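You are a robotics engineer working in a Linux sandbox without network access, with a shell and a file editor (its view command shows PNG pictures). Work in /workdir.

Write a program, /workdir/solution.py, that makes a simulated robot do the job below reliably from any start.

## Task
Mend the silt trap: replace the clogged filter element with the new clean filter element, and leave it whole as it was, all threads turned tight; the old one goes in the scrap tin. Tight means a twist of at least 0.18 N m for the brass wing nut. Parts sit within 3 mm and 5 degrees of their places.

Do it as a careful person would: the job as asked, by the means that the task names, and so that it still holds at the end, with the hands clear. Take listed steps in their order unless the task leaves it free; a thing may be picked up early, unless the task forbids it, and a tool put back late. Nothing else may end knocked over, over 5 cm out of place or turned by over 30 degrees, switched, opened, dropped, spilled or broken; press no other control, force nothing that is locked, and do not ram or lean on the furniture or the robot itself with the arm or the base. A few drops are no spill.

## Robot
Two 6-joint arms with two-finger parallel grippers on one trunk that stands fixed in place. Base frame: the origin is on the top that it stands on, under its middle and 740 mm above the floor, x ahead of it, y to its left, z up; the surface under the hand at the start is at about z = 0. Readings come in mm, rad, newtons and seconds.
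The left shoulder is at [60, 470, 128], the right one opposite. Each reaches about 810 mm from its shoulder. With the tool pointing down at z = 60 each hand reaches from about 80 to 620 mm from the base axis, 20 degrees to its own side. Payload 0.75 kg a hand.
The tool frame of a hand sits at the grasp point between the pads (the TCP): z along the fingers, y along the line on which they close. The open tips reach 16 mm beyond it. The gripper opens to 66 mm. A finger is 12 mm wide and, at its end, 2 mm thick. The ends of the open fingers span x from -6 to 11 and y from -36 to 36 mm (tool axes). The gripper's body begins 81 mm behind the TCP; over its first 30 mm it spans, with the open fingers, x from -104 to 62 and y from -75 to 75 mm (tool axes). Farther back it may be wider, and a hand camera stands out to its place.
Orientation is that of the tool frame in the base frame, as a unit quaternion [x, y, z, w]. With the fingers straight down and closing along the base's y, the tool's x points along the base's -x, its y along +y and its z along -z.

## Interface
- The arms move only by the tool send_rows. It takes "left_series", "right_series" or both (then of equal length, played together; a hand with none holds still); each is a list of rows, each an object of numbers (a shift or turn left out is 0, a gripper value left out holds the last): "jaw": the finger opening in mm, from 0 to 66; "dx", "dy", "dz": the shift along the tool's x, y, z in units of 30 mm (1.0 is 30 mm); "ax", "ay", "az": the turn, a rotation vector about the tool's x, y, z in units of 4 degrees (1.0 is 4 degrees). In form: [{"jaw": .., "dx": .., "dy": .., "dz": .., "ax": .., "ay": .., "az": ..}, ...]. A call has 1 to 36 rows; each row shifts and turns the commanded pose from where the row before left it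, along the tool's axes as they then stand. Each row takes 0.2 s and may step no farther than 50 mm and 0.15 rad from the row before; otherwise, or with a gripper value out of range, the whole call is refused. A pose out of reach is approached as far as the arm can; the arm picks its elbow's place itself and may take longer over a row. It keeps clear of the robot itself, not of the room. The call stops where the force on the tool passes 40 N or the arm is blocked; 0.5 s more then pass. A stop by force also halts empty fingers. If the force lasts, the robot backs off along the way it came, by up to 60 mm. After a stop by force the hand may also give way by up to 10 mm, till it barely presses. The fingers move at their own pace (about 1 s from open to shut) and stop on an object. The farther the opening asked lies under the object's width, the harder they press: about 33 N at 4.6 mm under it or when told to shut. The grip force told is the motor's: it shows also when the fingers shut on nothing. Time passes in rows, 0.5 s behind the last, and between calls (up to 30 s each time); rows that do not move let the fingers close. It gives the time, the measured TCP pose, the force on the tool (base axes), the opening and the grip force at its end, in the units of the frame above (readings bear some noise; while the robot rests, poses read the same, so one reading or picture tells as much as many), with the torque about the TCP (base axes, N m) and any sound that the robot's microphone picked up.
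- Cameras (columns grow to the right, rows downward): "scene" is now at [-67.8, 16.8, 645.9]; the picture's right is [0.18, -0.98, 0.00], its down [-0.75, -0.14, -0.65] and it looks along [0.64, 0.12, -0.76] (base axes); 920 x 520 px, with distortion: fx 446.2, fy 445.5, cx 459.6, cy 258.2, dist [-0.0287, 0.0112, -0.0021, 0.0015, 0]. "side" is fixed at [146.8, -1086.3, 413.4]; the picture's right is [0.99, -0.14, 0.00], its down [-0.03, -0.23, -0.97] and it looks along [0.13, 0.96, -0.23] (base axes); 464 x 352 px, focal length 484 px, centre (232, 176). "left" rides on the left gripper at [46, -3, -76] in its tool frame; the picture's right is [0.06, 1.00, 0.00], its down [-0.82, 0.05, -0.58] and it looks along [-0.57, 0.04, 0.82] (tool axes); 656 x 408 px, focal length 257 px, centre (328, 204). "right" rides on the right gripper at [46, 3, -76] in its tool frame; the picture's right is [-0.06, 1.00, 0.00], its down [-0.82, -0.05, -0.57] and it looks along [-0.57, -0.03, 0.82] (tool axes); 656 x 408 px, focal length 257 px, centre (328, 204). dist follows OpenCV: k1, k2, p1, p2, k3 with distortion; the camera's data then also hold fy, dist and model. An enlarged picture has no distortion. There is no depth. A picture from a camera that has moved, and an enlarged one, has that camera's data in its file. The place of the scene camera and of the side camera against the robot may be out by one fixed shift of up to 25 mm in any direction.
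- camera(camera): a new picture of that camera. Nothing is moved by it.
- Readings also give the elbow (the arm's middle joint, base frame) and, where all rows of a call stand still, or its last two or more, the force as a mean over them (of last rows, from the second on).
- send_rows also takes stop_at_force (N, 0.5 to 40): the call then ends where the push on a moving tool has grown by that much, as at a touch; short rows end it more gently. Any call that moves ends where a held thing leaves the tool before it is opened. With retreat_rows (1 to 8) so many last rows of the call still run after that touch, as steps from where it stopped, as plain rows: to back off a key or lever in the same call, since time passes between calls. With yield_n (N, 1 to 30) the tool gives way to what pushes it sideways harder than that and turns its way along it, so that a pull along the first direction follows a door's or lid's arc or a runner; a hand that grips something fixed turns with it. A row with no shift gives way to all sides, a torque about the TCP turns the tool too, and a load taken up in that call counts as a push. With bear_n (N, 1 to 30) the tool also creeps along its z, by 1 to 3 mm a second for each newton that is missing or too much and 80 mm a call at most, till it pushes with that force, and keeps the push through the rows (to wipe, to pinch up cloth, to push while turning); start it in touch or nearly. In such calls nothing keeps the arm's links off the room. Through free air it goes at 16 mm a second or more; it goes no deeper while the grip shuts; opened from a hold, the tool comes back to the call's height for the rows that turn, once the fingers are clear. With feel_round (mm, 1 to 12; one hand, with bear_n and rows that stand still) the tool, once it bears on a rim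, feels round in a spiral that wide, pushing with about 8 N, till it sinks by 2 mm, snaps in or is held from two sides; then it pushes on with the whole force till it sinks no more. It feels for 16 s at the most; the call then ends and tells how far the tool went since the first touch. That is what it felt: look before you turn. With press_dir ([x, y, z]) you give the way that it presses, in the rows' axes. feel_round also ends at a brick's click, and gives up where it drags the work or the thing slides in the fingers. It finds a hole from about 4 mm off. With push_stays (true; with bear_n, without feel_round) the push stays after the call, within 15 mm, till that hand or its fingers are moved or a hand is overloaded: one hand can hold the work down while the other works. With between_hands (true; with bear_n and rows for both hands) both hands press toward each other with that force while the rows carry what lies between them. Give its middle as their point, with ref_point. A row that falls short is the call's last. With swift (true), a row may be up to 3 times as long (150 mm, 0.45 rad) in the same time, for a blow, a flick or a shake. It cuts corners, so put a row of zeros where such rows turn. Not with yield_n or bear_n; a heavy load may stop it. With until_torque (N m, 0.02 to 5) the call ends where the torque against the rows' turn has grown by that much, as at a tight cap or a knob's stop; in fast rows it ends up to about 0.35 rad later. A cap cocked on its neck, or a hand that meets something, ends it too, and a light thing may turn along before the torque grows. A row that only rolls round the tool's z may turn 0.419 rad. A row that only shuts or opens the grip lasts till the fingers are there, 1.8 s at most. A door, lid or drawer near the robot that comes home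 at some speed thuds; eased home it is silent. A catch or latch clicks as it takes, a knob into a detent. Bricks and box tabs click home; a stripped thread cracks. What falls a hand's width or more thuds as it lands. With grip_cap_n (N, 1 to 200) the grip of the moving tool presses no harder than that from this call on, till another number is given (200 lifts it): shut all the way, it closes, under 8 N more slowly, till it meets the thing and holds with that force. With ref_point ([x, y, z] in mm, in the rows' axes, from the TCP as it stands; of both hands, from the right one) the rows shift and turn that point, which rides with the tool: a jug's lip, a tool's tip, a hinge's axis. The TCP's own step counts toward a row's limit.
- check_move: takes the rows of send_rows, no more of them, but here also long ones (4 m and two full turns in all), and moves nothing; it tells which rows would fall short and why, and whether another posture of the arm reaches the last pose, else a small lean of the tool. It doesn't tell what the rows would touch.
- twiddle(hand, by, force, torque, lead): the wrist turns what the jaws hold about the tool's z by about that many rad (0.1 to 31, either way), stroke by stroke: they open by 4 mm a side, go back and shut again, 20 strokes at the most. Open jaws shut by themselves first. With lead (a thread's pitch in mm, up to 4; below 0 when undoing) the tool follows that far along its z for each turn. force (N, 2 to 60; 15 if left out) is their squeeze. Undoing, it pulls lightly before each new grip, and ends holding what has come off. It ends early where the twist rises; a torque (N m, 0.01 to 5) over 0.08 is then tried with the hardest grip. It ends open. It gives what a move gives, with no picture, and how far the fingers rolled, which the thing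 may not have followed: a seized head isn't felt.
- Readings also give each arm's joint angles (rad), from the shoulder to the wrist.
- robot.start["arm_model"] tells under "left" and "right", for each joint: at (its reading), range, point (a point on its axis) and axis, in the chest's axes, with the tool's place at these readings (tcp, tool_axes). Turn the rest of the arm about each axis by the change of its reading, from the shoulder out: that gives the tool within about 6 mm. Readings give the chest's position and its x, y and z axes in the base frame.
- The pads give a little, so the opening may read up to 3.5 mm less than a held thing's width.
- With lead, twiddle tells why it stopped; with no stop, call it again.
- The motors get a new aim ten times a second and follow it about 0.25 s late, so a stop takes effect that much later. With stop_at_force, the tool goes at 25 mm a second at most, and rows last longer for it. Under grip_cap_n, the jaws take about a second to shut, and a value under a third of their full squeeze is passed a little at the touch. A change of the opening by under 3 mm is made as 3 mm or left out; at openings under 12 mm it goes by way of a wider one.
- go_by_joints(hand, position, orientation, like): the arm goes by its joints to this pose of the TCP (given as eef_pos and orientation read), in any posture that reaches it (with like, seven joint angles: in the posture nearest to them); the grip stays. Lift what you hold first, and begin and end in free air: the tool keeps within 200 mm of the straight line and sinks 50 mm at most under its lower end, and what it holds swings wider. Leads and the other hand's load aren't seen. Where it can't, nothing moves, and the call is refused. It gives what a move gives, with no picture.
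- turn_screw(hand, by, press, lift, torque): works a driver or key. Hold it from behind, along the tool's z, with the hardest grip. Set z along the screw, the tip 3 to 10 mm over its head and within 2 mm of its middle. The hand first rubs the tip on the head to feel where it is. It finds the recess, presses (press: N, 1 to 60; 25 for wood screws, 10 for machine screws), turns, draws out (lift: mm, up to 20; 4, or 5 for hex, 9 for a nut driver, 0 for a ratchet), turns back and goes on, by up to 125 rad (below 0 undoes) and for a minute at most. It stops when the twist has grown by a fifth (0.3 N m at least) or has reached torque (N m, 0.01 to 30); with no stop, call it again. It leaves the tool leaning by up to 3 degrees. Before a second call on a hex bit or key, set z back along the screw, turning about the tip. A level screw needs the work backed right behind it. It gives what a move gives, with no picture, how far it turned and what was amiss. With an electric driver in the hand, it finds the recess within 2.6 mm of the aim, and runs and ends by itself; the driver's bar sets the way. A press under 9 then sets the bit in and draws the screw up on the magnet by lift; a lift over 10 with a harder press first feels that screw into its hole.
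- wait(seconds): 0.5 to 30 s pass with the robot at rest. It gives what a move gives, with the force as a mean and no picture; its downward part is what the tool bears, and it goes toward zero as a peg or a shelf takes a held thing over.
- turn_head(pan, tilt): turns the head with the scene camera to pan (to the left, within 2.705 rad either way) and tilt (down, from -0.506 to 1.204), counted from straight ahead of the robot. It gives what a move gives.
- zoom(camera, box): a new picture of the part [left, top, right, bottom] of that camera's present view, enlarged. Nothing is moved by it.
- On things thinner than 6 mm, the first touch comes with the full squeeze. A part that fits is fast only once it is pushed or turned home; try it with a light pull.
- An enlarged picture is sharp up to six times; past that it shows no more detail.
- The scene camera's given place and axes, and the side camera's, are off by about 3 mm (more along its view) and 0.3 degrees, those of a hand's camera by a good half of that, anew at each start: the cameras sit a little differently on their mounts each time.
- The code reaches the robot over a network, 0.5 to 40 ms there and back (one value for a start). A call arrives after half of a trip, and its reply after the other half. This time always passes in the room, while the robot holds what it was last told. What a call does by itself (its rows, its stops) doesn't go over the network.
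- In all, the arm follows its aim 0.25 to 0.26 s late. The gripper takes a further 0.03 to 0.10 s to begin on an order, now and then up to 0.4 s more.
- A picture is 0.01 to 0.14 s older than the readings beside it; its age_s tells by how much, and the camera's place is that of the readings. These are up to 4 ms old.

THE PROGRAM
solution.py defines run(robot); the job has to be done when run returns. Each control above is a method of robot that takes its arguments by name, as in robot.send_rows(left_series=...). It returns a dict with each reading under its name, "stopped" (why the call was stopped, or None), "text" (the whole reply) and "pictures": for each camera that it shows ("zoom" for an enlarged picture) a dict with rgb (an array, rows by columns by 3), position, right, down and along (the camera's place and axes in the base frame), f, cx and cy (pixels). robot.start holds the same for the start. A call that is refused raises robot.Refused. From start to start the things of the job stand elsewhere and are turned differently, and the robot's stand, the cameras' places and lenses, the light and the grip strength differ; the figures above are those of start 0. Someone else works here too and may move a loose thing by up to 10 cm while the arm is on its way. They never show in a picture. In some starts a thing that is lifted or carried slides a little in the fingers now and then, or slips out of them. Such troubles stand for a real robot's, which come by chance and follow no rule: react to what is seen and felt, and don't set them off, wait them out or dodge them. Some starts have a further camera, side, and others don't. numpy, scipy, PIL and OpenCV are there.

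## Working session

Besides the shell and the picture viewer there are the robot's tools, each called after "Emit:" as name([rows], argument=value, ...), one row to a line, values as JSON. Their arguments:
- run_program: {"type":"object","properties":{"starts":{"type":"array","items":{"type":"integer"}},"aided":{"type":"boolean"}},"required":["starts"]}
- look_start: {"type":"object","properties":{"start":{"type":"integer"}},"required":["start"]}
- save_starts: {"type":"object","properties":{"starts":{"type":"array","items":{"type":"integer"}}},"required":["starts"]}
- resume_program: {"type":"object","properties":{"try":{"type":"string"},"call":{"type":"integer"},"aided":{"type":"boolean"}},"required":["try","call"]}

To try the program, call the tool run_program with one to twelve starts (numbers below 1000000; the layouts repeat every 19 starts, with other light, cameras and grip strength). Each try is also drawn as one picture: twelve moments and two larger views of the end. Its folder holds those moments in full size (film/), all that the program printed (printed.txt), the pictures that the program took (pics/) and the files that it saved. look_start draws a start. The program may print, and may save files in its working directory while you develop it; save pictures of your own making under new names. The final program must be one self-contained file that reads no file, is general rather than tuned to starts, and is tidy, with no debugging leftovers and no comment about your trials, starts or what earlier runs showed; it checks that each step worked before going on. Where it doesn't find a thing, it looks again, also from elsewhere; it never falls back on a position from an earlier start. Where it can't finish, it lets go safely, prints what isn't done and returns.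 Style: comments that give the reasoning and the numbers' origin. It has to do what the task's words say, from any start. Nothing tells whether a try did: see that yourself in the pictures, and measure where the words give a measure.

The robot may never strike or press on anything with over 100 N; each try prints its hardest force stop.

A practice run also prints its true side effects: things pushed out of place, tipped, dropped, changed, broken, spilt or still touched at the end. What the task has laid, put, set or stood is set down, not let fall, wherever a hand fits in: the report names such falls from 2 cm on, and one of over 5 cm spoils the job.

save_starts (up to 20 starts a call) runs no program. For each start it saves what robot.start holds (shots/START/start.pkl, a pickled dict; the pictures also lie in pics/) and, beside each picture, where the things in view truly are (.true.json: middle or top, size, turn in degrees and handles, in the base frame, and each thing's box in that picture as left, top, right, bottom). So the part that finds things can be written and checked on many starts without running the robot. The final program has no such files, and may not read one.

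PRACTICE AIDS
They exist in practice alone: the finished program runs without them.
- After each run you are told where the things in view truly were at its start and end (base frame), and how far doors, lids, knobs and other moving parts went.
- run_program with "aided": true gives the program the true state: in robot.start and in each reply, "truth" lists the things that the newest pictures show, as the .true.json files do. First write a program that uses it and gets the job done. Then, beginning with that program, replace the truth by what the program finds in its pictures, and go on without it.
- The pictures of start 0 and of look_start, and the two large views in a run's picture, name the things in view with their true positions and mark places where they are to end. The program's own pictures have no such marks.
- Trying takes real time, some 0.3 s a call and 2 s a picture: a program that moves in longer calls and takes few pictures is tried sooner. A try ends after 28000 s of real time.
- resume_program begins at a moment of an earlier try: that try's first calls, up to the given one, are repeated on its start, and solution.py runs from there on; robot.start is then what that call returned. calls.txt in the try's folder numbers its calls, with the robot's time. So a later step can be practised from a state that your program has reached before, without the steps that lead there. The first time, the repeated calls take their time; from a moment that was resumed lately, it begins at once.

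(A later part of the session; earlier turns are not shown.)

```bash
cd /workdir && cat src/c_vis.py src/d_arm.py
```

```text
# ---------------------------------------------------------------------------- seeing

SPREAD = 4  # px: how far an edge may lie from a trial pose and still count for it
SIGHT_LINE = np.r_[np.arange(1, 20.0), np.arange(20, 260, 2.5)]  # mm toward the camera


def camera_pose(picture):
    pose = shift(*picture["position"])
    pose[:3, :3] = Rotation.from_matrix(np.c_[picture["right"], picture["down"], picture["along"]]).as_matrix()
    return pose


def zoom_box(picture, pose, points):
    """The box of a camera's view that holds the points; all of the view if there are none."""
    size = np.array(picture["rgb"].shape[1::-1], float)
    if points is None:
        return [0, 0, *size]
    local = apply(inv(pose), points)
    pixels = (picture["cx"], picture["cy"]) + picture["f"] * local[:, :2] / np.maximum(local[:, 2:], 10)
    low, high = np.clip(pixels.min(0), 0, size), np.clip(pixels.max(0), 0, size)
    half = size * np.clip(0.54 * max((high - low) / size), 1 / 12, 1 / 2)  # sharp up to six times
    middle = np.clip((low + high) / 2, half, size - half)
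    return [*(middle - half), *(middle + half)]


class View:
    """An enlarged (so undistorted) picture, the camera's pose and what may hide things in it."""

    def __init__(self, picture, pose, screens=()):
        self.pose, self.screens = pose, list(screens)
        self.f, self.centre = picture["f"], np.array([picture["cx"], picture["cy"]])
        self.size = np.array(picture["rgb"].shape[1::-1])
        self.colour = cv2.cvtColor(np.float32(picture["rgb"]) / 255, cv2.COLOR_RGB2Lab)
        # Lightness counts less than hue, since shadows have edges too.
        self.lab = cv2.GaussianBlur(self.colour * np.float32([0.7, 1, 1]), (0, 0), 0.8)

    def project(self, local):
        return self.centre + self.f * local[..., :2] / np.maximum(local[..., 2:], 1)

    def pixels(self, points):
        return self.project(apply(inv(self.pose), points))

    def shows(self, pixels):
        return ((pixels > 2) & (pixels < self.size - 2)).all(-1)

    @staticmethod
    def sample(image, pixels):
        pixels = np.float32(pixels - 0.5)
        return cv2.remap(image, pixels[..., 0], pixels[..., 1], cv2.INTER_LINEAR, borderMode=cv2.BORDER_REPLICATE)

    def gradients(self, blur):
        """The products xx, xy and yy of the colour gradient."""
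        smooth = cv2.GaussianBlur(self.lab, (0, 0), blur)
        dx, dy = cv2.Sobel(smooth, -1, 1, 0) / 8, cv2.Sobel(smooth, -1, 0, 1) / 8
        return (dx * dx).sum(2), (dx * dy).sum(2), (dy * dy).sum(2)

    def edge_maps(self):
        """For twelve directions: from 0 to 1, how clear an edge lies across it near each pixel."""
        xx, xy, yy = self.gradients(SPREAD / 3)
        energy = xx + yy + 1e-6
        strength = np.sqrt(energy) / (np.sqrt(energy) + 1.5)
        disc = cv2.getStructuringElement(cv2.MORPH_ELLIPSE, (2 * SPREAD + 1,) * 2)
        maps = []
        for angle in np.arange(12) * np.pi / 12:
            cos, sin = np.cos(angle), np.sin(angle)
            share = np.clip((cos * cos * xx + 2 * cos * sin * xy + sin * sin * yy) / energy, 0, 1)
            maps.append(cv2.GaussianBlur(cv2.dilate(np.float32(share ** 6 * strength), disc), (0, 0), SPREAD / 2))
        return np.array(maps)

    def outline(self, thing, pose):
        """The thing's edge points that nothing hides: their places and directions."""
        eye = self.pose[:3, 3]
        edges = thing.edges(apply(inv(pose), eye))
        points, directions = apply(pose, edges[:, :3]), edges[:, 3:] @ pose[:3, :3].T
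        lines = points[:, None] + unit(eye - points)[:, None] * SIGHT_LINE[:, None]
        free = ~thing.solid(apply(inv(pose), lines)).any(1)
        for owner, solid, place in self.screens:
            if owner is not thing:
                free &= ~solid(apply(inv(place), lines)).any(1)
        return points[free], directions[free]

    def normals(self, points, directions):
        return unit(self.pixels(points + 0.05 * directions) - self.pixels(points))[:, ::-1] * (1, -1)

    def scores(self, points, directions, shifts):
        """How well the outline lies on edges of the picture, for each of the shifts."""
        normals = self.normals(points, directions)
        which = np.rint(np.arctan2(normals[:, 1], normals[:, 0]) * 12 / np.pi).astype(int) % 12
        local = np.float32(apply(inv(self.pose), points) + (shifts @ self.pose[:3, :3])[:, None])
        pixels = self.project(local).astype(int)
        inside = self.shows(pixels)
        pixels[~inside] = 0
        return np.where(inside, self.edge_maps[which, pixels[..., 1], pixels[..., 0]], 0.2).mean(1)

    def nearest_edges(self, points, directions, window):
        """Across each outline point, the likeliest edge: its pixel, its normal and a weight."""
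        pixels, normals = self.pixels(points), self.normals(points, directions)
        steps = np.arange(-window - 1, window + 1.01, 0.5)
        across = pixels[:, None] + steps[:, None] * normals[:, None]
        along = (normals[:, ::-1] * (1, -1))[:, None]
        profile = np.mean([self.sample(self.lab, across + side * along) for side in (-1.5, 0, 1.5)], 0)
        slope = np.linalg.norm(profile[:, 2:] - profile[:, :-2], axis=2)
        before, here, after, steps = slope[:, :-2], slope[:, 1:-1], slope[:, 2:], steps[2:-2]
        merit = (here >= after) * (here > before) * here / (here + 4) * np.exp(-(steps / window) ** 2)
        best = np.arange(len(points)), merit.argmax(1)
        curve = np.minimum(before[best] - 2 * here[best] + after[best], -1e-6)
        found = self.shows(pixels) & (merit[best] > 0)
        offset = np.where(found, steps[best[1]] + 0.25 * (before[best] - after[best]) / curve, 0)
        return pixels + offset[:, None] * normals, normals, found * np.clip((here[best] - 1) / 3, 0, 1)


def fit(view, thing, guesses, reach, doubt, depth=0.0, frame=None):
    """The thing's pose in a view, and the share of its outline that lies on edges there.

    Each guess is tried within reach across the line of sight and within depth along it; the best
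    are refined. doubt is how far a guess may be out, as three shifts and three turns about the
    axes of frame (the base's axes, at the thing's middle, if there is none).
    """
    trials = []
    for guess in guesses:
        points, directions = view.outline(thing, guess)
        if len(points) < 20:
            continue
        sight = apply(guess, thing.lines[:, :3].mean(0)) - view.pose[:3, 3]
        distance = np.linalg.norm(sight)
        step = 0.8 * SPREAD * distance / view.f
        stride = step * distance / max(np.ptp(points, axis=0))
        across = unit(np.cross(view.pose[:3, 1], sight))
        axes = np.array([across, np.cross(unit(sight), across), unit(sight)])
        lateral, deep = (np.arange(-n, n + 1) for n in (int(reach / step + 0.5), int(depth / stride + 0.5)))
        shifts = np.stack(np.meshgrid(lateral * step, lateral * step, deep * stride), -1).reshape(-1, 3) @ axes
        scores = view.scores(points[::2], directions[::2], shifts)
        trials.append((scores.max(), guess, shifts[scores.argmax()], distance))
    trials.sort(key=lambda trial: -trial[0])
    fits = [refine(view, thing, *trial[1:], np.array(doubt), frame) for trial in trials[:3]]
    return max(fits, key=lambda result: result[1], default=(guesses[0], 0.0))


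def refine(view, thing, guess, offset, distance, doubt, frame):
    frame = shift(*thing.middle(guess)) if frame is None else frame
    values = np.r_[offset @ frame[:3, :3], 0, 0, 0]
    per_mm = view.f / distance
    share = 0.0
    for window in (10, 6, 4, 3, 2):
        points, directions = view.outline(thing, frame @ twist(values) @ inv(frame) @ guess)
        if view.shows(view.pixels(points)).sum() < 20:
            return guess, 0.0
        window *= max(1.0, per_mm / 4)
        hits, normals, weights = view.nearest_edges(points, directions, window)
        local = apply(inv(frame @ twist(values)), points)

        def misses(values):
            return ((view.pixels(apply(frame @ twist(values), local)) - hits) * normals).sum(1)

        def residuals(values):
            # Far-off edges belong to something else and fade out. Errors of the shape are common
            # to neighbouring points, so a single point is trusted to 1 mm only.
            miss = misses(values)
            return np.r_[weights * miss / np.hypot(1, 3 * miss / window) / max(per_mm, 1.0), values / doubt]

        values = least_squares(residuals, values, x_scale=(1, 1, 1, 0.02, 0.02, 0.02), max_nfev=8).x
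        on_edge = (abs(misses(values)) < max(0.9, 0.35 * per_mm)) & (weights > 0.3)
        share = on_edge.sum() / max(view.shows(hits).sum(), 0.6 * len(hits))
    return frame @ twist(values) @ inv(frame) @ guess, share


def likely_places(view, thing, known):
    """Places on the bench where something compact of the thing's colour shows, likeliest first."""
    hidden = np.zeros(view.size[::-1], np.uint8)
    for other in known:
        cv2.fillConvexPoly(hidden, cv2.convexHull(np.int32(view.pixels(apply(other.pose, other.lines[:, :3])))), 1)
    blur = 0.7 * thing.radius * view.f / view.pose[2, 3]
    xx, xy, yy = (cv2.GaussianBlur(product * (1 - hidden), (0, 0), blur) for product in view.gradients(0.5))
    # A straight edge has gradients in one direction only, a compact thing in all.
    compact = np.sqrt(np.maximum(xx + yy - np.hypot(xx - yy, 2 * xy), 0))
    tinted = cv2.GaussianBlur(np.float32(thing.tint(*np.moveaxis(view.colour, -1, 0))) * (1 - hidden), (0, 0), blur)
    # All of the bench that the hands can work on, short of the robot's own feet.
    places = grid(np.arange(-20, 560, 4), np.arange(-520, 521, 4), [BOARD_TOP + thing.height / 2])
    places = places[np.all([np.hypot(*(places[:, :2] - (x, y)).T) > r for x, y, r, _ in ROBOT_POSTS], 0)]
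    pixels = view.pixels(places)
    places, pixels = places[view.shows(pixels)], pixels[view.shows(pixels)].astype(int)
    heat = (compact * tinted)[pixels[:, 1], pixels[:, 0]]
    least = 0.1 * heat.max(initial=0)
    while heat.max(initial=0) > least:
        place = places[heat.argmax()]
        yield place[:2]
        heat[np.linalg.norm(places - place, axis=1) < 30 + thing.radius] = 0


# ---------------------------------------------------------------------------- an arm

JOINTS = [0, 1, 3, 4, 5, 6]  # the readings hold a seventh joint that this arm lacks
STIFFNESS = np.array([170, 110, 200, 85, 85, 40.0])  # N m/rad, from torque against lag
ROLL_LIMIT = 2.9  # the last joint's range, less what calibration and lag may add
# The mast and the arms' feet as upright posts: x, y, radius, top.
ROBOT_POSTS = [(0, 0, 50, 700), *((60, y, *size) for y in (-470, 470) for size in ((105, 30), (68, 170)))]


class Link:
    """The robot, and its newest readings."""

    def __init__(self, robot):
        self.robot, self.readings = robot, robot.start

    def call(self, control, **arguments):
        try:
            reply = getattr(self.robot, control)(**arguments)
        except self.robot.Refused as refusal:
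            raise Trouble(f"{control} was refused: {refusal}")
        if "left_eef_pos" in reply:
            self.readings = reply
        return reply

    def zoom(self, camera, pose, points):
        box = zoom_box(self.robot.start["pictures"][camera], pose, points)
        return self.call("zoom", camera=camera, box=[float(edge) for edge in box])["pictures"]["zoom"]


class Arm:
    """Kinematics and motion of one arm.

    The joints' readings are off by fixed angles (offset, found by calibration); all angles and
    poses here include them. The joints are soft and sticky, so each is commanded past its goal by
    the width of its friction band, and the readings then tell what is left to trim.
    """

    def __init__(self, link, name):
        self.link, self.name = link, name
        start = link.robot.start
        model = start["arm_model"][name]
        shoulder, elbow, wrist, tcp = np.array([*np.array(model["point"])[[1, 3, 5]], model["tcp"]])
        self.shoulder = shoulder + start["chest position"]
        self.upper, self.fore, self.hand = np.linalg.norm([elbow - shoulder, wrist - elbow, tcp - wrist], axis=1)
        self.crank = model["at"][3] - np.arccos(unit(elbow - shoulder) @ unit(wrist - elbow))
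        self.sense = model["axis"][0][2]  # the arms are mirror images
        self.span = np.hypot(self.upper + self.fore * np.cos(0.3), self.fore * np.sin(0.3))  # elbow bent a little
        self.limits = np.array(model["range"])[JOINTS].T + [[0.1], [-0.1]]
        self.offset = np.zeros(6)
        self.anchor()
        self.told_mount = inv(self.pose) @ camera_pose(start["pictures"][name])
        self.mount = self.told_mount
        self.load = self.held = None  # the part in the hand, and its pose in the tool frame

    def frames(self, q):
        steps = (shift(*self.shoulder) @ turn(z=self.sense * q[0]), turn(y=q[1] + self.crank),
                 shift(z=self.upper) @ turn(y=q[2] - self.crank), shift(z=self.fore) @ turn(z=self.sense * q[3]),
                 turn(y=q[4]), turn(z=self.sense * q[5]), shift(z=self.hand))
        return np.array(list(itertools.accumulate(steps, np.matmul)))

    def forward(self, q):
        return self.frames(q)[-1]

    def jacobian(self, q, point=-1):
        frames = self.frames(q)
        axes = np.array([f[:3, 1] if j in (1, 2, 4) else self.sense * f[:3, 2] for j, f in enumerate(frames[:6])])
        return np.c_[np.cross(axes, frames[point, :3, 3] - frames[:6, :3, 3]), axes].T

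    def inverse(self, pose):
        """The joint angles for a tool pose, elbow up and wrist bent down; None if out of reach."""
        x, y, z = apply(pose, (0, 0, -self.hand)) - self.shoulder
        out, distance = np.hypot(x, y), np.linalg.norm((x, y, z))
        if distance > self.span or out < 150:
            return None
        bend = np.arccos((distance ** 2 - self.upper ** 2 - self.fore ** 2) / (2 * self.upper * self.fore))
        lean = np.arctan2(out, z) - np.arctan2(self.fore * np.sin(bend), self.upper + self.fore * np.cos(bend))
        wrist = (turn(z=np.arctan2(y, x)) @ turn(y=lean + bend)).T @ pose
        q = np.array([self.sense * np.arctan2(y, x), lean - self.crank, bend + self.crank,
                      self.sense * np.arctan2(wrist[1, 2], wrist[0, 2]), np.arccos(np.clip(wrist[2, 2], -1, 1)),
                      self.sense * np.arctan2(wrist[2, 1], -wrist[2, 0])])
        return q

    def reaches(self, pose):
        q = self.inverse(pose)
        return (q is not None and q[4] > 0.3 and abs(q[3]) < 1.6 and abs(q[5]) < ROLL_LIMIT
                and (q - self.offset > self.limits[0]).all() and (q - self.offset < self.limits[1]).all())

    def raised(self, pose, height):
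        """The pose lifted to that height, or as near to it as the arm gets."""
        x, y, z = apply(pose, (0, 0, -self.hand)) - self.shoulder
        room = np.sqrt(max((self.span - 1) ** 2 - x * x - y * y, 0)) - z
        return shift(z=max(0, min(height - pose[2, 3], room))) @ pose

    def read(self, name):
        return self.link.readings[f"{self.name}_{name}"]

    @property
    def q(self):
        """The joint angles. They are told to 0.001 rad only, so the TCP's reading refines them."""
        q = np.array(self.read("joint angles"))[JOINTS]
        slopes = self.jacobian(q)[:3] / 0.15
        rest = (self.read("eef_pos") - self.forward(q)[:3, 3]) / 0.15
        return q + np.linalg.solve(slopes.T @ slopes + np.eye(6) / 0.0006 ** 2, slopes.T @ rest) + self.offset

    @property
    def pose(self):
        return self.forward(self.q)

    def band(self, q):
        """Middle and half width of the lag at which each joint sticks; measured against reach."""
        frames = self.frames(q)
        weight = 0.75 * frames[4, :3, 3] + 0.25 * frames[6, :3, 3]
        shoulder, elbow = (weight - frames[1:3, :3, 3]) @ frames[0, :3, 0]
        middle = np.array([0, 5.5 - 0.058 * shoulder, -0.0236 * elbow, 0, 0, 0]) / 1000
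        return middle + self.bias, np.array([2.3, 1.8 + 0.037 * shoulder, 2 + 0.017 * abs(elbow), 3, 4.3, 1.5]) / 1000

    def anchor(self):
        """Work out from the motors' torques where the robot is aiming, as after a stop."""
        q, self.bias = self.q, np.zeros(6)
        force = self.link.readings.get(f"{self.name}_mean force", self.read("ft_force"))
        torques = self.jacobian(q, point=4).T @ np.r_[np.array(force) / 1000, self.read("torque")]
        self.aim = q + self.band(q)[0] - torques / STIFFNESS

    def send(self, aims, **options):
        """Command these joint angles in turn. Returns why the robot stopped, if it did."""
        rows, last = [], self.aim
        for aim in aims:
            step = inv(self.forward(last - self.offset)) @ self.forward(aim - self.offset)
            rolls = abs(aim - last)[:5].max() < 1e-9
            angle = max(np.linalg.norm(rotvec(step)), abs(aim - last).max())
            count = int(max(np.linalg.norm(step[:3, 3]) / 45, angle / (0.41 if rolls else 0.14))) + 1
            poses = [self.forward(q - self.offset) for q in np.linspace(last, aim, count + 1)]
            for before, after in zip(poses, poses[1:]):
                step = inv(before) @ after
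                values = zip(("dx", "dy", "dz", "ax", "ay", "az"), np.r_[step[:3, 3] / 30, rotvec(step) / rad(4)])
                rows.append({key: float(value) for key, value in values if abs(value) > 1e-7})
            last = aim
        for first in range(0, len(rows), 36):
            reply = self.link.call("send_rows", **{f"{self.name}_series": rows[first:first + 36]}, **options)
            if reply["stopped"]:
                self.anchor()
                return reply["stopped"]
        self.aim = last
        return None

    def follow(self, path):
        """Lead each joint along the path by its friction band, then rest it in the band's middle."""
        at, side, aims = self.q, np.zeros(6), []
        for q in path:
            moves = abs(q - at) > 0.0007
            side = np.where(moves, np.sign(q - at), side)
            middle, half = self.band(q)
            if not aims and abs(q - at).max() > 0.01:
                aims.append(at + middle + side * half)
            at = np.where(moves, q, at)
            aims.append(at + middle + side * half)
        stopped = self.send([*aims, aims[-1], at + middle])
        if stopped:
            raise Trouble(f"the {self.name} arm stopped: {stopped}")
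        self.bias += 0.3 * abs(side) * np.clip(at - self.q, -0.008, 0.008)

    def line(self, start, goal, step):
        """Joint angles along a straight line of the TCP; None if a part of it is out of reach."""
        first, last = self.inverse(start), self.inverse(goal)
        if last is None:
            return None
        first = self.q if first is None else first
        count = int(max(np.linalg.norm((goal - start)[:3, 3]) / step, abs(last - first).max() / 0.1)) + 1
        path = []
        for part in np.linspace(0, 1, count + 1)[1:]:
            pose = self.forward(first + part * (last - first))
            pose[:3, 3] = (start + part * (goal - start))[:3, 3]
            path.append(self.inverse(pose))
        return None if any(q is None for q in path) else path

    def go(self, goal, step=20.0, trims=3):
        """Move straight to the goal, step mm a row."""
        path = self.line(self.pose, goal, step)
        if path is None:
            raise Trouble(f"the {self.name} arm can't reach there")
        self.follow(path)
        self.trim(goal, trims)

    def trim(self, goal, rounds=3):
        """Close in on the goal. A joint that starts again jumps a little, so use as few as will do."""
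        tolerance = np.array([0.5, 0.5, 1.0, 0.008, 0.008, 0.008])
        for _ in range(rounds):
            q = self.q
            error = difference(goal, self.forward(q)) / tolerance
            if max(np.hypot(*error[:2]), *abs(error[2:])) < 1:
                return
            slopes, choices = self.jacobian(q) / tolerance[:, None], []
            for big in ([], [2], [0], [0, 2], [1, 2], [0, 1, 2]):
                used, change = [*big, 3, 4, 5], np.zeros(6)
                change[used] = np.linalg.lstsq(slopes[:, used], error, rcond=None)[0]
                choices.append((np.sum((error - slopes @ change) ** 2) + np.sum((0.001 * slopes[:, used]) ** 2), change))
            self.follow([q + min(choices, key=lambda choice: choice[0])[1]])

    def roll(self, angle, step=0.4, rest=0, **options):
        """Turn the last joint alone; to the left as seen from above, with the fingers down."""
        count = int(abs(angle) / step) + 1
        aims = [self.aim - np.eye(6)[5] * self.sense * angle * (i + 1) / count for i in range(count)]
        return self.send(aims + aims[-1:] * rest, **options)

    @property
    def rolled(self):
        return -self.sense * self.q[5]

    def jaw(self, opening, **options):
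        self.link.call("send_rows", **{f"{self.name}_series": [{"jaw": float(opening)}]}, **options)

    def picture(self, points=None):
        """A picture from the hand camera, and the tool's pose as it was taken."""
        picture = self.link.zoom(self.name, self.pose @ self.mount, points)
        q = self.inverse(camera_pose(picture) @ inv(self.told_mount))
        return picture, self.pose if q is None else self.forward(q + self.offset)
```

```bash
cd /workdir && sed -n 1,330p src/e_job.py
```

```text
# ---------------------------------------------------------------------------- the job

SEEN = 0.45  # share of an outline on edges from which a thing counts as seen
HOVER = 55.0  # from this far back the open fingers clear any part, and the camera sees it well
CLEAR = 25.0  # room kept on the way: the arm may sag by 16 mm in a fast move
SQUEEZE = 25.0  # N: holds the heaviest part and dents none
PINCH = DOWN @ shift(*-TIPS)  # the tool's pose with the fingertips at the origin
# A lying part is stood up with the hand leaning 50 degrees, camera down, and so 40 degrees the
# other way afterwards: in both poses the gripper's body then stays 30 mm over the bench.
STAND_UP_LEAN = rad(50)
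# The outside of the hand in the tool frame, from the robot's description: open fingers, body,
# camera and wrist.
HAND = np.vstack([[(TIPS[0] + x * (5 + 0.2 * back), y * (35 + 0.5 * back), TIPS[2] - back)
                   for x, y, back in grid((-1, 1), (-1, 1), (0, 20, 40, 60))],
                  grid(np.linspace(-104, 62, 8), np.linspace(-75, 75, 7), (-81, -111)),
                  grid((46, 70), (-25, 25), (-70,)), ring(45, -200, 8)[:, :3]])

# The nut is turned with the half-open fingers between its wings, like a dog clutch: a pinch on
# the wing tips slips at 0.3 N m. The hub is 17 mm wide and the wings span 44 mm.
CLUTCH_OPENING, CLUTCH_FREE = 27.0, 58.0
CLUTCH_HEIGHT = 138.0  # of the fingertips: 7 mm over the bowl, within the wings over all the thread
CLUTCH_PLAY = rad(47.5)  # from square to the wings until a finger meets them
THREAD = 12 * np.pi  # 6 mm of thread at a pitch of 1 mm
TIGHT = 0.36  # N m: twice what is asked, as the wrist's friction blurs the reading


def is_upright(pose):
    return pose[2, 2] > 0.9


class Job:
    def __init__(self, robot):
        self.link = Link(robot)
        self.arms = [Arm(self.link, "left"), Arm(self.link, "right")]
        things = make_things()
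        self.board, self.head, self.closed, self.tin = (things[n] for n in ("board", "head", "closed", "tin"))
        self.parts = [things[n] for n in ("clean", "old", "disc", "bowl", "nut")]
        self.clean, self.old, self.disc, self.bowl, self.nut = self.parts
        self.fitter = None  # the arm that works on the trap
        self.scene_pose = camera_pose(robot.start["pictures"]["scene"])
        self.scene_error = np.eye(4)  # from where the head camera is said to be to where it is
        self.to_undo = THREAD + np.pi

    # ------------------------------------------------------------ what stands where

    def standing(self, *but):
        """The things whose place is known and that are in no hand."""
        but = [*but, *(arm.load for arm in self.arms)]
        return [thing for thing in (self.head, self.tin, *self.parts) if thing.pose is not None and thing not in but]

    def on_rod(self, part):
        return is_upright(part.pose) and apart(part.pose, self.head.pose) < 10

    def in_tin(self, part):
        return abs(apply(inv(self.tin.pose), part.middle(part.pose))[:2]).max() < 50

    def inside_board(self, x, y):
        """How far a place lies inside the board's outline; below 0 outside of it."""
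        return min(self.board.lines[:, :2].max(0) - abs(apply(inv(self.board.pose), (x, y, 0))[:2]))

    def resting(self, thing, x, y, yaw, lying=False):
        """The pose of a thing at rest on the board or the table, with its middle over x, y."""
        ground = BOARD_TOP if self.inside_board(x, y) > 0 else 0.0
        if lying:
            return shift(x, y, ground + thing.radius) @ turn(z=yaw) @ LYING @ shift(z=-thing.height / 2)
        return shift(x, y, ground) @ turn(z=yaw)

    def posts(self, *but):
        """All that the hand has to keep clear of, as upright posts: x, y, radius, top."""
        posts = list(ROBOT_POSTS)
        for thing in self.standing(*but):
            if thing is self.head:
                posts += [(*thing.pose[:2, 3], 35, ROD_TOP + 6)]
                posts += [(*apply(thing.pose, (0, y, 0))[:2], 25, 48) for y in (-65, 65)]
                posts += [(*apply(thing.pose, (x, y, 0))[:2], 30, 19) for x, y in grid((-30, 30), (-60, 0, 60))]
            elif thing is self.tin:
                posts += [(*apply(thing.pose, (x, y, 0))[:2], 35, 39) for x, y in grid((-30, 30), (-30, 30))]
            else:
                x, y, z = thing.middle(thing.pose)
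                half = thing.height / 2
                posts += [(x, y, thing.radius, z + half) if is_upright(thing.pose)
                          else (x, y, np.hypot(thing.radius, half), z + thing.radius)]
        return np.array(posts, float)

    @staticmethod
    def room(points, posts):
        """The least distance between the points and the posts."""
        beside = np.linalg.norm(points[:, None, :2] - posts[:, :2], axis=2) - posts[:, 2]
        return np.maximum(beside, points[:, None, 2] - posts[:, 3]).min()

    # ------------------------------------------------------------ looking

    def screens(self):
        return [(thing, thing.solid, thing.pose) for thing in self.standing()]

    def hand_view(self, arm, points=None):
        picture, tool = arm.picture(points)
        screens = [*self.screens(), (None, fingers(arm.read("grip_width"))[1], tool)]
        if arm.load:
            screens.append((arm.load, arm.load.solid, tool @ arm.held))
        return View(picture, tool @ arm.mount, screens), tool

    def scene_view(self, points=None):
        picture = self.link.zoom("scene", self.scene_error @ self.scene_pose, points)
        self.scene_pose = camera_pose(picture)
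        return View(picture, self.scene_error @ self.scene_pose, self.screens())

    @staticmethod
    def around(thing, pose, margin):
        """Points that bound a thing and a margin round it."""
        points = apply(pose, thing.lines[:, :3])
        return np.vstack([points + margin * way for way in np.vstack([np.eye(3)[:2], -np.eye(3)[:2]])])

    def sight(self, arm, thing, reach, yaws=(0.0,)):
        """Measure a thing that should be near its last place, with the hand camera."""
        view, _ = self.hand_view(arm, self.around(thing, thing.pose, reach + 4))
        middle = shift(*thing.middle(thing.pose))
        guesses = [middle @ turn(z=yaw) @ inv(middle) @ thing.pose for yaw in yaws]
        pose, share = fit(view, thing, guesses, reach, (30, 30, 4, 0.01, 0.01, 0.2), depth=max(8, reach / 2))
        if share < SEEN:
            raise Trouble(f"the {thing.name} is not where it was")
        # At rest a thing is level, whatever small lean the fit gives it.
        if is_upright(thing.pose):
            level = turn(z=heading(pose if thing in (self.nut, self.tin) else thing.pose))
        else:
            level = turn(z=np.arctan2(pose[1, 2], pose[0, 2])) @ LYING
        thing.pose = shift(*thing.middle(pose)) @ level @ shift(z=-thing.height / 2)

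    def yaws(self, thing, span):
        """The turns, within span either way, that are worth trying for a thing at rest."""
        if is_upright(thing.pose) and thing not in (self.nut, self.tin):
            return (0.0,)
        return np.linspace(-span, span, 2 * int(span / 0.1) + 1)

    def sight_load(self, arm, view, tool):
        """Measure the part in the hand. It can slide along the pads and swing between them."""
        part = arm.load
        if abs(arm.read("grip_width") - part.width) > 4:
            raise Trouble(f"the {part.name} is not in the hand as it should be")
        pads = tool @ shift(*TIPS)
        guesses = [pads @ turn(y=swing) @ inv(pads) @ tool @ arm.held for swing in (0, -0.1, 0.1, -0.2, 0.2)]
        pose, share = fit(view, part, guesses, 6, (4, 0.7, 4, 0.015, 0.05, 0.02), depth=8, frame=pads)
        if share < SEEN:
            raise Trouble(f"the {part.name} has shifted in the hand")
        arm.held = inv(tool) @ pose

    def sight_head(self, view, tool):
        """The trap's pose as this arm sees it from here; that cancels what calibration has left."""
        pose, share = fit(view, self.head, [self.head.pose], 5, (3, 3, 3, 0.007, 0.007, 0.02), depth=4,
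                          frame=shift(*tool[:3, 3]))
        if share < SEEN:
            raise Trouble("the trap is not to be seen")
        return pose

    def search(self, thing, guesses_at, doubt, first=()):
        """Find a thing with the head camera, turning the head if need be.

        guesses_at gives the poses to try at a place; the poses in first are tried before all others.
        """
        self.park(*self.arms)
        thing.pose = None
        for pan, tilt in ((0.0, 1.05), (0.6, 1.05), (-0.6, 1.05)):
            self.link.call("turn_head", pan=pan, tilt=tilt)
            places = likely_places(self.scene_view(), thing, self.standing(self.tin))
            found = []
            for guesses in itertools.chain(first, (guesses_at(x, y) for x, y in itertools.islice(places, 5))):
                view = self.scene_view(self.around(thing, guesses[0], 45))
                found.append(fit(view, thing, guesses, 30, doubt, depth=15))
                if found[-1][1] > SEEN + 0.1:
                    break
            pose, share = max(found, key=lambda result: result[1], default=(None, 0))
            if share > SEEN:
                return pose
        raise Trouble(f"the {thing.name} is not to be found")

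    def find(self, thing):
        """Find a loose thing, upright or lying, wherever it is."""
        def guesses_at(x, y):
            if thing is self.tin:
                return [self.resting(thing, x, y, yaw) for yaw in np.arange(-0.8, 0.8, 0.05)]
            yaws = np.arange(-np.pi / 2, np.pi / 2, 0.13)
            if thing is self.nut:
                return [self.resting(thing, x, y, yaw) for yaw in yaws]
            return [self.resting(thing, x, y, 0), *(self.resting(thing, x, y, np.pi + yaw, True) for yaw in yaws)]

        thing.pose = self.search(thing, guesses_at, (50, 50, 1, 0.005, 0.005, 0.2))

    # ------------------------------------------------------------ getting ready

    def survey(self):
        """Find the trap and calibrate both arms and the head camera on it; then find the rest."""
        def guesses_at(x, y):
            return [shift(x, y) @ turn(z=yaw) for yaw in np.arange(-np.pi, np.pi, 0.07)]

        trap = self.search(self.closed, guesses_at, (50, 50, 20, 0.006, 0.006, 0.1))
        self.head.pose = shift(*trap[:2, 3]) @ turn(z=heading(trap))
        self.arms.sort(key=lambda arm: apart(shift(*arm.shoulder), trap))
        self.fitter = self.arms[0]
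        self.calibrate(self.fitter, slack=40)
        self.calibrate(self.arms[1], slack=2)
        self.park(*self.arms)
        self.scene_error = shift(*(self.head.pose - trap)[:3, 3])
        for part in (self.old, self.disc, self.bowl, self.nut):
            part.pose = self.head.pose @ shift(z=part.seat)
        guesses = [self.head.pose @ turn(z=yaw) for yaw in np.arange(-0.1, 0.11, 0.02)]
        self.board.pose, share = fit(self.scene_view(), self.board, guesses, 120, (200, 200, 2, 0.005, 0.005, 0.1), depth=60)
        if share < SEEN:
            raise Trouble("the trap's board is not to be seen")
        self.find(self.tin)
        self.find(self.clean)

    def calibrate(self, arm, slack):
        """Find the arm's joint offsets from views of the closed trap, whose place is known to slack mm."""
        x, y = self.head.pose[:2, 3] - arm.shoulder[:2]
        seen, tips, expected = [], [], self.head.pose
        for aside in rad([0, -45, 45, -20, 20]):
            station = shift(*expected[:2, 3], 215) @ turn(z=np.arctan2(y, x) + aside) @ shift(x=-115) @ DOWN
            if len(seen) == 3 or not arm.reaches(station):
                continue
            self.travel(arm, station, trims=0)
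            picture, tool = arm.picture()
            hand, bulk = fingers(arm.read("grip_width"))
            pose, share = fit(View(picture, tool @ arm.mount), hand, [tool], 6, (5, 5, 5, 1e-5, 1e-5, 1e-5), depth=8, frame=tool)
            if share > SEEN:
                tips.append((inv(tool) @ pose)[:3, 3])
            view = View(picture, tool @ arm.mount, [(None, bulk, tool)])
            guesses = [expected @ turn(z=yaw) for yaw in rad(np.arange(-12, 13, 2))]
            pose, share = fit(view, self.closed, guesses, 60, (50, 50, 50, 0.1, 0.1, 0.2), depth=40)
            if share > SEEN:
                seen.append((arm.inverse(tool), inv(pose) @ view.pose))
                expected = shift(*pose[:2, 3]) @ turn(z=heading(self.head.pose))
        if len(seen) < 2 or not tips:
            raise Trouble(f"the {arm.name} hand camera doesn't show the trap and the fingers")
        mount = shift(*-np.median(tips, 0)) @ arm.mount

        def trap(values):
            return shift(*values[9:11]) @ self.head.pose @ turn(z=values[11])

        def residuals(values):
            # Play and sag leave about 0.7 mm and 0.2 degrees at the camera. The joints are off by
            # more the nearer they are to the hand, and the camera's axes by 0.2 degrees.
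            cameras = [difference(arm.forward(q + values[:6]) @ mount @ turn(*values[6:9]), trap(values) @ camera)
                       / np.repeat([0.7, rad(0.2)], 3) for q, camera in seen]
            return np.r_[np.ravel(cameras), values / np.r_[rad([0.8, 0.6, 0.7, 1.5, 2, 4, 0.2, 0.2, 0.2]), slack, slack, slack / 400]]

        values = least_squares(residuals, np.zeros(12), x_scale="jac").x
        arm.offset, arm.aim = arm.offset + values[:6], arm.aim + values[:6]
        arm.mount = mount @ turn(*values[6:9])
        if arm is self.fitter:
            self.head.pose = trap(values)

    # ------------------------------------------------------------ moving about

    def park(self, *arms):
        """Take the arms out to their own sides, clear of the work and of the head camera's view."""
        for arm in arms:
            place = shift(290, 0.95 * arm.shoulder[1], 250) @ DOWN
            if apart(arm.pose, place) > 40:
                self.cross(arm, place, trims=0)

    def travel(self, arm, goal, trims=2):
        self.park(*(other for other in self.arms if other is not arm))
        self.cross(arm, goal, trims)

    def cross(self, arm, goal, trims):
        """Go up, over and down to the goal, no higher than it takes to clear everything."""
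        start, posts, best = arm.pose, self.posts(), (5.0, None, None)
        cloud = np.vstack([HAND, apply(arm.held, arm.load.lines[::4, :3])]) if arm.load else HAND
        for height in np.arange(max(start[2, 3], goal[2, 3]), 320, 15):
            up, over = arm.raised(start, height), arm.raised(goal, height)
            path = arm.line(up, over, 20)
            if path:
                points = np.vstack([apply(pose, cloud) for pose in (up, *map(arm.forward, path))])
                room = min(self.room(points, posts), points[:, 2].min() - BOARD_TOP)
                if room > best[0] + 1:
                    best = room, up, over
                if room > CLEAR:
                    break
        _, up, over = best
        if up is None:
            raise Trouble(f"the {arm.name} arm has no clear way")
        for before, corner in ((start, up), (up, over), (over, goal)):
            if abs(before - corner).max() > 0.01:
                arm.go(corner, trims=0)
        arm.trim(goal, trims)

    def fits(self, arm, tool, posts):
        """Whether the arm can bring its hand to this pose from behind, and lift it from there."""
        poses = (tool, tool @ shift(z=-HOVER), shift(z=HOVER) @ tool)
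        return (all(map(arm.reaches, poses)) and apply(tool, HAND[16:])[:, 2].min() > BOARD_TOP + 10
                and self.room(np.vstack([apply(pose, HAND) for pose in poses]), posts) > 8)

    def grip(self, arm, part, pose, lean=0.0):
        """The tool's pose in the part's frame for a grip that the arm can take; None if there is none."""
        if not is_upright(pose):
            # The fingertips go 10 mm past the axis, a little nearer the top than the middle.
            ways = (np.pi,) if lean else (0, np.pi)
            grips = [shift(z=0.55 * part.height) @ inv(LYING) @ turn(z=way) @ turn(y=-lean) @ shift(z=-10) @ PINCH for way in ways]
        else:
            ways = (0, np.pi) if part is self.nut else np.arange(12) * np.pi / 6 - heading(pose)
            grips = [shift(z=part.hold) @ turn(z=way) @ PINCH for way in ways]
        but = [part, self.head, *filter(self.on_rod, self.standing())] if apart(pose, self.head.pose) < 10 else [part]
        grips.sort(key=lambda grip: abs(heading(pose @ grip)))
        posts = self.posts(*but)
        return next((grip for grip in grips if self.fits(arm, pose @ grip, posts)), None)

    def free_place(self, arm, part, grip, lying=False, then=None):
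        """A pose near the trap where the arm can set the part down and where then(pose) holds."""
        posts = self.posts(part)
        places = grid(np.arange(120, 480, 10), np.arange(-400, 401, 10))
        # Without a further wish the part stays on the arm's own side, since the middle is the
        # only stretch where one arm can leave things for the other.
        if then is None:
            places = places[places[:, 1] * np.sign(arm.shoulder[1]) > 100]
        for x, y in sorted(places, key=lambda place: np.hypot(*(place - (150, self.head.pose[1, 3])))):
            if abs(self.inside_board(x, y)) < 45 or self.room(np.array([(x, y, 0)]), posts) < 70:
                continue
            rests = [self.resting(part, x, y, yaw, lying) for yaw in np.arange(12) * np.pi / 6 - heading(grip)]
            for rest in sorted(rests, key=lambda rest: abs(heading(rest @ grip))):
                if self.fits(arm, rest @ grip, posts) and (then is None or then(rest)):
                    return rest
        raise Trouble(f"there is no free place for the {part.name}")

    # ------------------------------------------------------------ taking and placing

    def pick(self, arm, part, grip):
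        """Look, take the part and lift it clear: off the rod, if it is on it."""
        back = shift(z=-HOVER)
        arm.jaw(OPEN)
        self.travel(arm, part.pose @ grip @ back, trims=1)
```

```bash
cd /workdir && sed -n 331,800p src/e_job.py; cat src/z_debug.py
```

```text
        for reach in (25, 6, 6):
            self.sight(arm, part, reach, self.yaws(part, reach / 60))
            if np.linalg.norm(difference(part.pose @ grip @ back, arm.pose)[:3]) < 4:
                break
            arm.go(part.pose @ grip @ back, trims=1)
        arm.go(part.pose @ grip, step=6)
        arm.jaw(0, grip_cap_n=SQUEEZE)
        if abs(arm.read("grip_width") - part.width) > 3:
            raise Trouble(f"the grip missed the {part.name}")
        arm.load, arm.held = part, inv(arm.pose) @ part.pose
        arm.held[1, 3] = 0  # the pads have centred it
        start = arm.pose
        rise = ROD_TOP + 12 - part.pose[2, 3] if self.on_rod(part) else 30
        arm.go(shift(z=14) @ start, step=3, trims=1)
        if arm.pose[2, 3] < start[2, 3] + 5:
            raise Trouble(f"the {part.name} doesn't come up")
        arm.go(shift(z=rise) @ start, step=6, trims=1)

    def let_go(self, arm):
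        """Open the hand, draw it back and see that the part has stayed."""
        part, tool = arm.load, arm.pose
        part.pose, arm.load = tool @ arm.held, None
        arm.jaw(OPEN)
        arm.go(tool @ shift(z=-HOVER), step=8, trims=0)
        self.sight(arm, part, 10, self.yaws(part, 0.2))

    def set_down(self, arm, rest):
        part = arm.load
        self.travel(arm, shift(z=30) @ rest @ inv(arm.held), trims=1)
        self.sight_load(arm, *self.hand_view(arm, self.around(part, arm.pose @ arm.held, 12)))
        goal = rest @ inv(arm.held)
        arm.go(shift(z=10) @ goal, step=6, trims=1)
        # The soft joints make 2 mm of overtravel a push of about 1 N.
        arm.go(shift(z=-2) @ goal, step=3, trims=2)
        self.let_go(arm)

    def carry(self, arm, part, grip, **wishes):
        rest = self.free_place(arm, part, grip, **wishes)
        self.pick(arm, part, grip)
        self.set_down(arm, rest)

    def fetch(self, part, taker):
        """Bring a part to stand upright where the taker can grip it, and return that grip."""
        def suits_taker(pose):
            return self.grip(taker, part, pose) is not None

        for _ in range(4):
            if is_upright(part.pose) and suits_taker(part.pose):
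                return self.grip(taker, part, part.pose)
            lean = 0.0 if is_upright(part.pose) else STAND_UP_LEAN
            arms = sorted(self.arms, key=lambda arm: apart(shift(*arm.shoulder), part.pose))
            for slant, arm in itertools.product((lean, 0.0), arms):
                grip = self.grip(arm, part, part.pose, slant)
                if grip is None:
                    continue
                if slant == lean:
                    self.carry(arm, part, grip, then=suits_taker)
                else:  # no room for the leaning hand: lay the part where there is some
                    self.carry(arm, part, grip, lying=True, then=lambda pose: self.grip(arm, part, pose, lean) is not None)
                break
            else:
                break
        raise Trouble(f"the {part.name} can't be gripped where it is")

    # ------------------------------------------------------------ the steps

    def take_off(self, part):
        if self.on_rod(part):
            if part is self.nut:
                self.undo_nut()
            self.carry(self.fitter, part, self.fetch(part, self.fitter))

    def scrap(self, part):
        if self.in_tin(part):
            return
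        arm = min(self.arms, key=lambda arm: apart(shift(*arm.shoulder), self.tin.pose))
        if arm is not self.fitter and self.on_rod(part):
            self.carry(self.fitter, part, self.fetch(part, self.fitter), then=lambda pose: self.grip(arm, part, pose) is not None)
        self.pick(arm, part, self.fetch(part, arm))
        floor = shift(z=4) @ turn(z=-heading(inv(arm.held)) - heading(self.tin.pose))
        self.travel(arm, shift(-40, 0, 100) @ self.tin.pose @ floor @ inv(arm.held), trims=0)
        self.sight(arm, self.tin, 30, self.yaws(self.tin, 0.2))
        self.set_down(arm, shift(*self.tin.pose[:2, 3], BOARD_TOP) @ turn(z=heading(self.tin.pose)) @ floor)

    def put_on(self, part):
        """Thread a part onto the rod and lower it to its seat."""
        arm = self.fitter
        seat = part.seat + (THREAD / (2 * np.pi) if part is self.nut else 0)
        if self.on_rod(part) and part.pose[2, 3] < seat + 3:
            return
        self.pick(arm, part, self.fetch(part, arm))
        head = self.head.pose
        yaw = turn(z=-heading(inv(arm.held)) - heading(head))

        def tool_at(height):
            return head @ shift(z=height) @ yaw @ inv(arm.held)

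        self.travel(arm, tool_at(ROD_TOP + 12), trims=0)
        for gate in part.gates:
            for _ in range(4):
                arm.go(tool_at(gate + 7), step=6)
                view, tool = self.hand_view(arm, np.vstack([self.around(part, arm.pose @ arm.held, 8), self.around(self.head, head, 6)]))
                self.sight_load(arm, view, tool)
                head = self.sight_head(view, tool)
                if apart(tool @ arm.held, head @ shift(z=gate + 7)) > 1.5:
                    continue
                arm.trim(tool_at(gate + 7))
                below = tool_at(max(gate - 12, seat - 2))
                arm.go(below, step=2, trims=2)
                if arm.pose[2, 3] < below[2, 3] + 6:
                    break
            else:
                raise Trouble(f"the {part.name} doesn't go onto the rod")
        arm.go(tool_at(seat - 2), step=4, trims=2)
        self.let_go(arm)
        if not self.on_rod(part) or part.pose[2, 3] > seat + 3:
            raise Trouble(f"the {part.name} is not down on its seat")

    def engage(self, way):
        """Centre the wrist on the nut and close the clutch, as far back as the wrist can start.

        way is 1 to undo and -1 to do up. Returns how far the wrist is then turned that way.
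        """
        arm, nut = self.fitter, self.nut
        arm.trim(shift(*nut.pose[:2, 3], CLUTCH_HEIGHT + TIPS[2]) @ turn(z=heading(arm.pose)) @ DOWN, 2)
        square = way * (arm.rolled + heading(nut.pose) + np.pi / 2 - heading(arm.pose))
        start = (square + ROLL_LIMIT - 0.1) % np.pi - ROLL_LIMIT + 0.1
        arm.roll(way * start - arm.rolled)
        arm.jaw(CLUTCH_OPENING, grip_cap_n=SQUEEZE)
        if arm.read("grip_width") > CLUTCH_OPENING + 4:
            raise Trouble("the fingers have met the nut's wings")
        return start

    def disengage(self, way):
        """Open the clutch and see how the nut stands now."""
        arm, nut = self.fitter, self.nut
        nut.pose = shift(*nut.pose[:3, 3]) @ turn(z=wrap(heading(arm.pose) + way * (np.pi / 2 - CLUTCH_PLAY), np.pi))
        arm.roll(-way * 0.3)
        arm.jaw(CLUTCH_FREE)
        self.sight(arm, nut, 4, self.yaws(nut, np.pi / 2))

    def approach_nut(self):
        arm, nut = self.fitter, self.nut
        work = shift(z=CLUTCH_HEIGHT + TIPS[2]) @ DOWN
        arm.jaw(CLUTCH_FREE)
        self.travel(arm, shift(*nut.pose[:2, 3], 35) @ work)
        self.sight(arm, nut, 10, self.yaws(nut, np.pi / 2))
        arm.go(shift(*nut.pose[:2, 3]) @ work, step=5)
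        self.sight(arm, nut, 4, self.yaws(nut, 0.2))

    def leave_nut(self):
        self.fitter.go(shift(z=40) @ self.fitter.pose, step=6, trims=0)

    def undo_nut(self):
        """Turn the nut off its thread, ending with its wings across the robot's view."""
        arm, nut = self.fitter, self.nut
        self.approach_nut()
        # Should it not lift off afterwards, the next attempt gives it another two turns.
        left, self.to_undo = self.to_undo - wrap(heading(nut.pose), np.pi), 4 * np.pi
        for _ in range(20):
            if left < 0.3:
                return self.leave_nut()
            before = heading(nut.pose)
            sweep = min(left, 2.0 - self.engage(1) - CLUTCH_PLAY)
            stopped = arm.roll(CLUTCH_PLAY + sweep, step=0.25)
            if stopped:
                raise Trouble(f"undoing the nut stopped: {stopped}")
            self.disengage(1)
            left -= sweep + wrap(heading(nut.pose) - before - sweep, np.pi)
        raise Trouble("the nut doesn't turn")

    def tighten(self, nut):
        arm = self.fitter
        self.approach_nut()
        for _ in range(20):
            start = self.engage(-1)
            arm.roll(-0.3, rest=2)
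            idle = arm.read("torque")[2]  # the wrist's own friction, felt while the clutch has play
            twist_now = 0.0
            if arm.roll(start + 0.3 - 2.0, step=0.13, until_torque=0.1):
                # The nut has met the bowl. From here the twist grows by about 0.03 N m a step.
                while twist_now < TIGHT and -arm.rolled < ROLL_LIMIT:
                    arm.roll(-0.04, rest=2)
                    twist_now = arm.read("torque")[2] - idle
            self.disengage(-1)
            if twist_now >= TIGHT:
                self.leave_nut()
                if nut.pose[2, 3] > nut.seat + 3:
                    raise Trouble("the nut is tight, but not down on the bowl")
                return
        raise Trouble("the nut doesn't come tight")

    def free_hands(self):
        for arm in self.arms:
            arm.load = None
            arm.jaw(OPEN)
            arm.go(arm.raised(arm.pose, min(arm.pose[2, 3] + 40, 250)), step=8, trims=0)

    def persist(self, step, part):
        """Do a step; after any trouble free the hands, find the part again and repeat it."""
        for attempts_left in (4, 3, 2, 1, 0):
            try:
                return step(part)
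            except Trouble as trouble:
                if not attempts_left:
                    raise
                print(f"Looking again: {trouble}.")
                self.free_hands()
                self.find(part)

    def steps(self):
        yield "find the trap, the tin and the clean element", self.survey
        for text, step, part in (
                ("bring the {} within reach", lambda part: self.fetch(part, self.fitter), self.clean),
                *(("take off the {}", self.take_off, part) for part in (self.nut, self.bowl, self.disc)),
                ("put the {} in the tin", self.scrap, self.old),
                *(("fit the {}", self.put_on, part) for part in (self.clean, self.disc, self.bowl, self.nut)),
                ("tighten the {}", self.tighten, self.nut)):
            yield text.format(part.name), functools.partial(self.persist, step, part)
        yield "take the hands away", lambda: self.park(*self.arms)


def run(robot):
    job = Job(robot)
    steps = list(job.steps())
    for number, (text, step) in enumerate(steps):
        try:
            step()
        except Trouble as trouble:
            print(f"Giving up: {trouble}. Not done:", "; ".join(text for text, _ in steps[number:]) + ".")
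            job.free_hands()
            return
        print(f"Done: {text}.")


# ======== debugging layer (development only)
import pickle, time, traceback, os
np.set_printoptions(suppress=True, precision=2, linewidth=200)
DBG = dict(n=0, job=None, truth=None, t=0)
TN = {"clean element": "clean filter element", "clogged element": "clogged filter element", "pressure disc": "pressure disc",
      "bowl": "silt trap bowl", "wing nut": "brass wing nut", "scrap tin": "scrap tin", "trap": "silt trap head", "board": "silt trap board"}
_call = Link.call
def call(self, control, **kw):
    r = _call(self, control, **kw)
    if r.get("time_s"): DBG["t"] = r["time_s"]
    if control == "zoom": DBG["truth"] = r.get("truth"); DBG["pic"] = r["pictures"]["zoom"]; DBG["cam"] = kw["camera"]
    DBG["calls"] = DBG.get("calls", 0) + 1
    extra = [l for l in r.get("text", "").split("\n") if l and not l.startswith(("left", "right", "chest", "head", "time"))] if control == "send_rows" else []
    if r.get("stopped") or extra: print("   [%d t=%.0f] STOP/TEXT" % (DBG["calls"], DBG["t"]), r.get("stopped"), extra)
    return r
Link.call = call
_fit = fit
def fit(view, thing, guesses, reach, doubt, depth=0.0, frame=None):
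    t0 = time.process_time()
    pose, share = _fit(view, thing, guesses, reach, doubt, depth, frame)
    DBG["n"] += 1; n = DBG["n"]
    tr = [t for t in DBG["truth"] or [] if t["name"] == TN.get(thing.name) and "centre" in t]
    mid = thing.middle(pose)
    s = "  fit %03d [%d t=%.0f] %s %s f%d %.2f mid %s up %s yaw %.1f moved %s %.1fs" % (n, DBG.get("calls", 0), DBG["t"], DBG["cam"], thing.name, view.f, share, mid.round(1), pose[:3, 2].round(3).tolist(), np.degrees(heading(pose)), (mid - thing.middle(guesses[0])).round(1), time.process_time() - t0)
    if tr: s += " | err %s tyaw %s ttilt %s" % ((mid - tr[0]["centre"]).round(1), tr[0]["yaw"], tr[0]["tilt"])
    print(s)
    pic = dict(DBG["pic"]); rgb = pic.pop("rgb"); pic["png"] = cv2.imencode(".jpg", rgb, [1, 97, cv2.IMWRITE_JPEG_SAMPLING_FACTOR, cv2.IMWRITE_JPEG_SAMPLING_FACTOR_444])[1]
    pts = view.pixels(view.outline(thing, pose)[0])
    job = DBG["job"]
    scr = [(o.name if o else None, p) for o, s_, p in view.screens]
    pickle.dump(dict(pic=pic, cam=DBG["cam"], view=view.pose, screens=scr, widths={a.name: a.read("grip_width") for a in job.arms}, thing=thing.name, nlines=len(thing.lines), guesses=guesses, reach=reach, doubt=doubt, depth=depth, frame=frame, pose=pose, share=share, pts=pts, truth=DBG["truth"]), open("fit%03d.pkl" % n, "wb"))
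    return pose, share
def traced(cls, name):
    f = getattr(cls, name)
    def g(self, *a, **k):
        d = lambda x: getattr(x, "name", None) or (("%s/%.0f" % (x[:3, 3].round(0), np.degrees(heading(x)))) if isinstance(x, np.ndarray) and x.shape == (4, 4) else x if isinstance(x, (int, float)) else "")
        print("[%d t=%.0f] %s" % (DBG.get("calls", 0), DBG["t"], name), *map(d, a))
        return f(self, *a, **k)
    setattr(cls, name, g)
for name in ("pick", "set_down", "let_go", "put_on", "take_off", "scrap", "tighten", "undo_nut", "calibrate", "find", "cross", "free_hands"): traced(Job, name)
_go = Arm.go
def go(self, goal, step=20.0, trims=3):
    _go(self, goal, step, trims)
    e = difference(goal, self.pose)
    print("      go %s %s trims %d miss %s %s F %s w %.1f" % (self.name[0], goal[:3, 3].round(0), trims, (-e[:3]).round(1), np.degrees(-e[3:]).round(1), self.read("ft_force"), self.read("grip_width")))
Arm.go = go
_roll = Arm.roll
def roll(self, angle, step=0.4, rest=0, **o):
    r = _roll(self, angle, step, rest, **o)
    if rest or o: print("      roll %.2f -> %.2f Tz %.2f F %s w %.1f" % (angle, self.rolled, self.read("torque")[2], self.read("ft_force"), self.read("grip_width")))
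    return r
Arm.roll = roll
_cal = Job.calibrate
def cal(self, arm, *a, **k):
    _cal(self, arm, *a, **k)
    print("   offsets", np.degrees(arm.offset), "mount", (arm.mount - arm.told_mount)[:3, 3], "trap", self.head.pose[:3, 3], np.degrees(heading(self.head.pose)))
Job.calibrate = cal
_init = Job.__init__
def init(self, robot):
    _init(self, robot); DBG["job"] = self
Job.__init__ = init
_run = run
def run(robot):
    try: _run(robot)
    except Exception: print(traceback.format_exc())
    print("END t=%.0f calls %d fits %d" % (DBG["t"], DBG["calls"], DBG["n"]))
```

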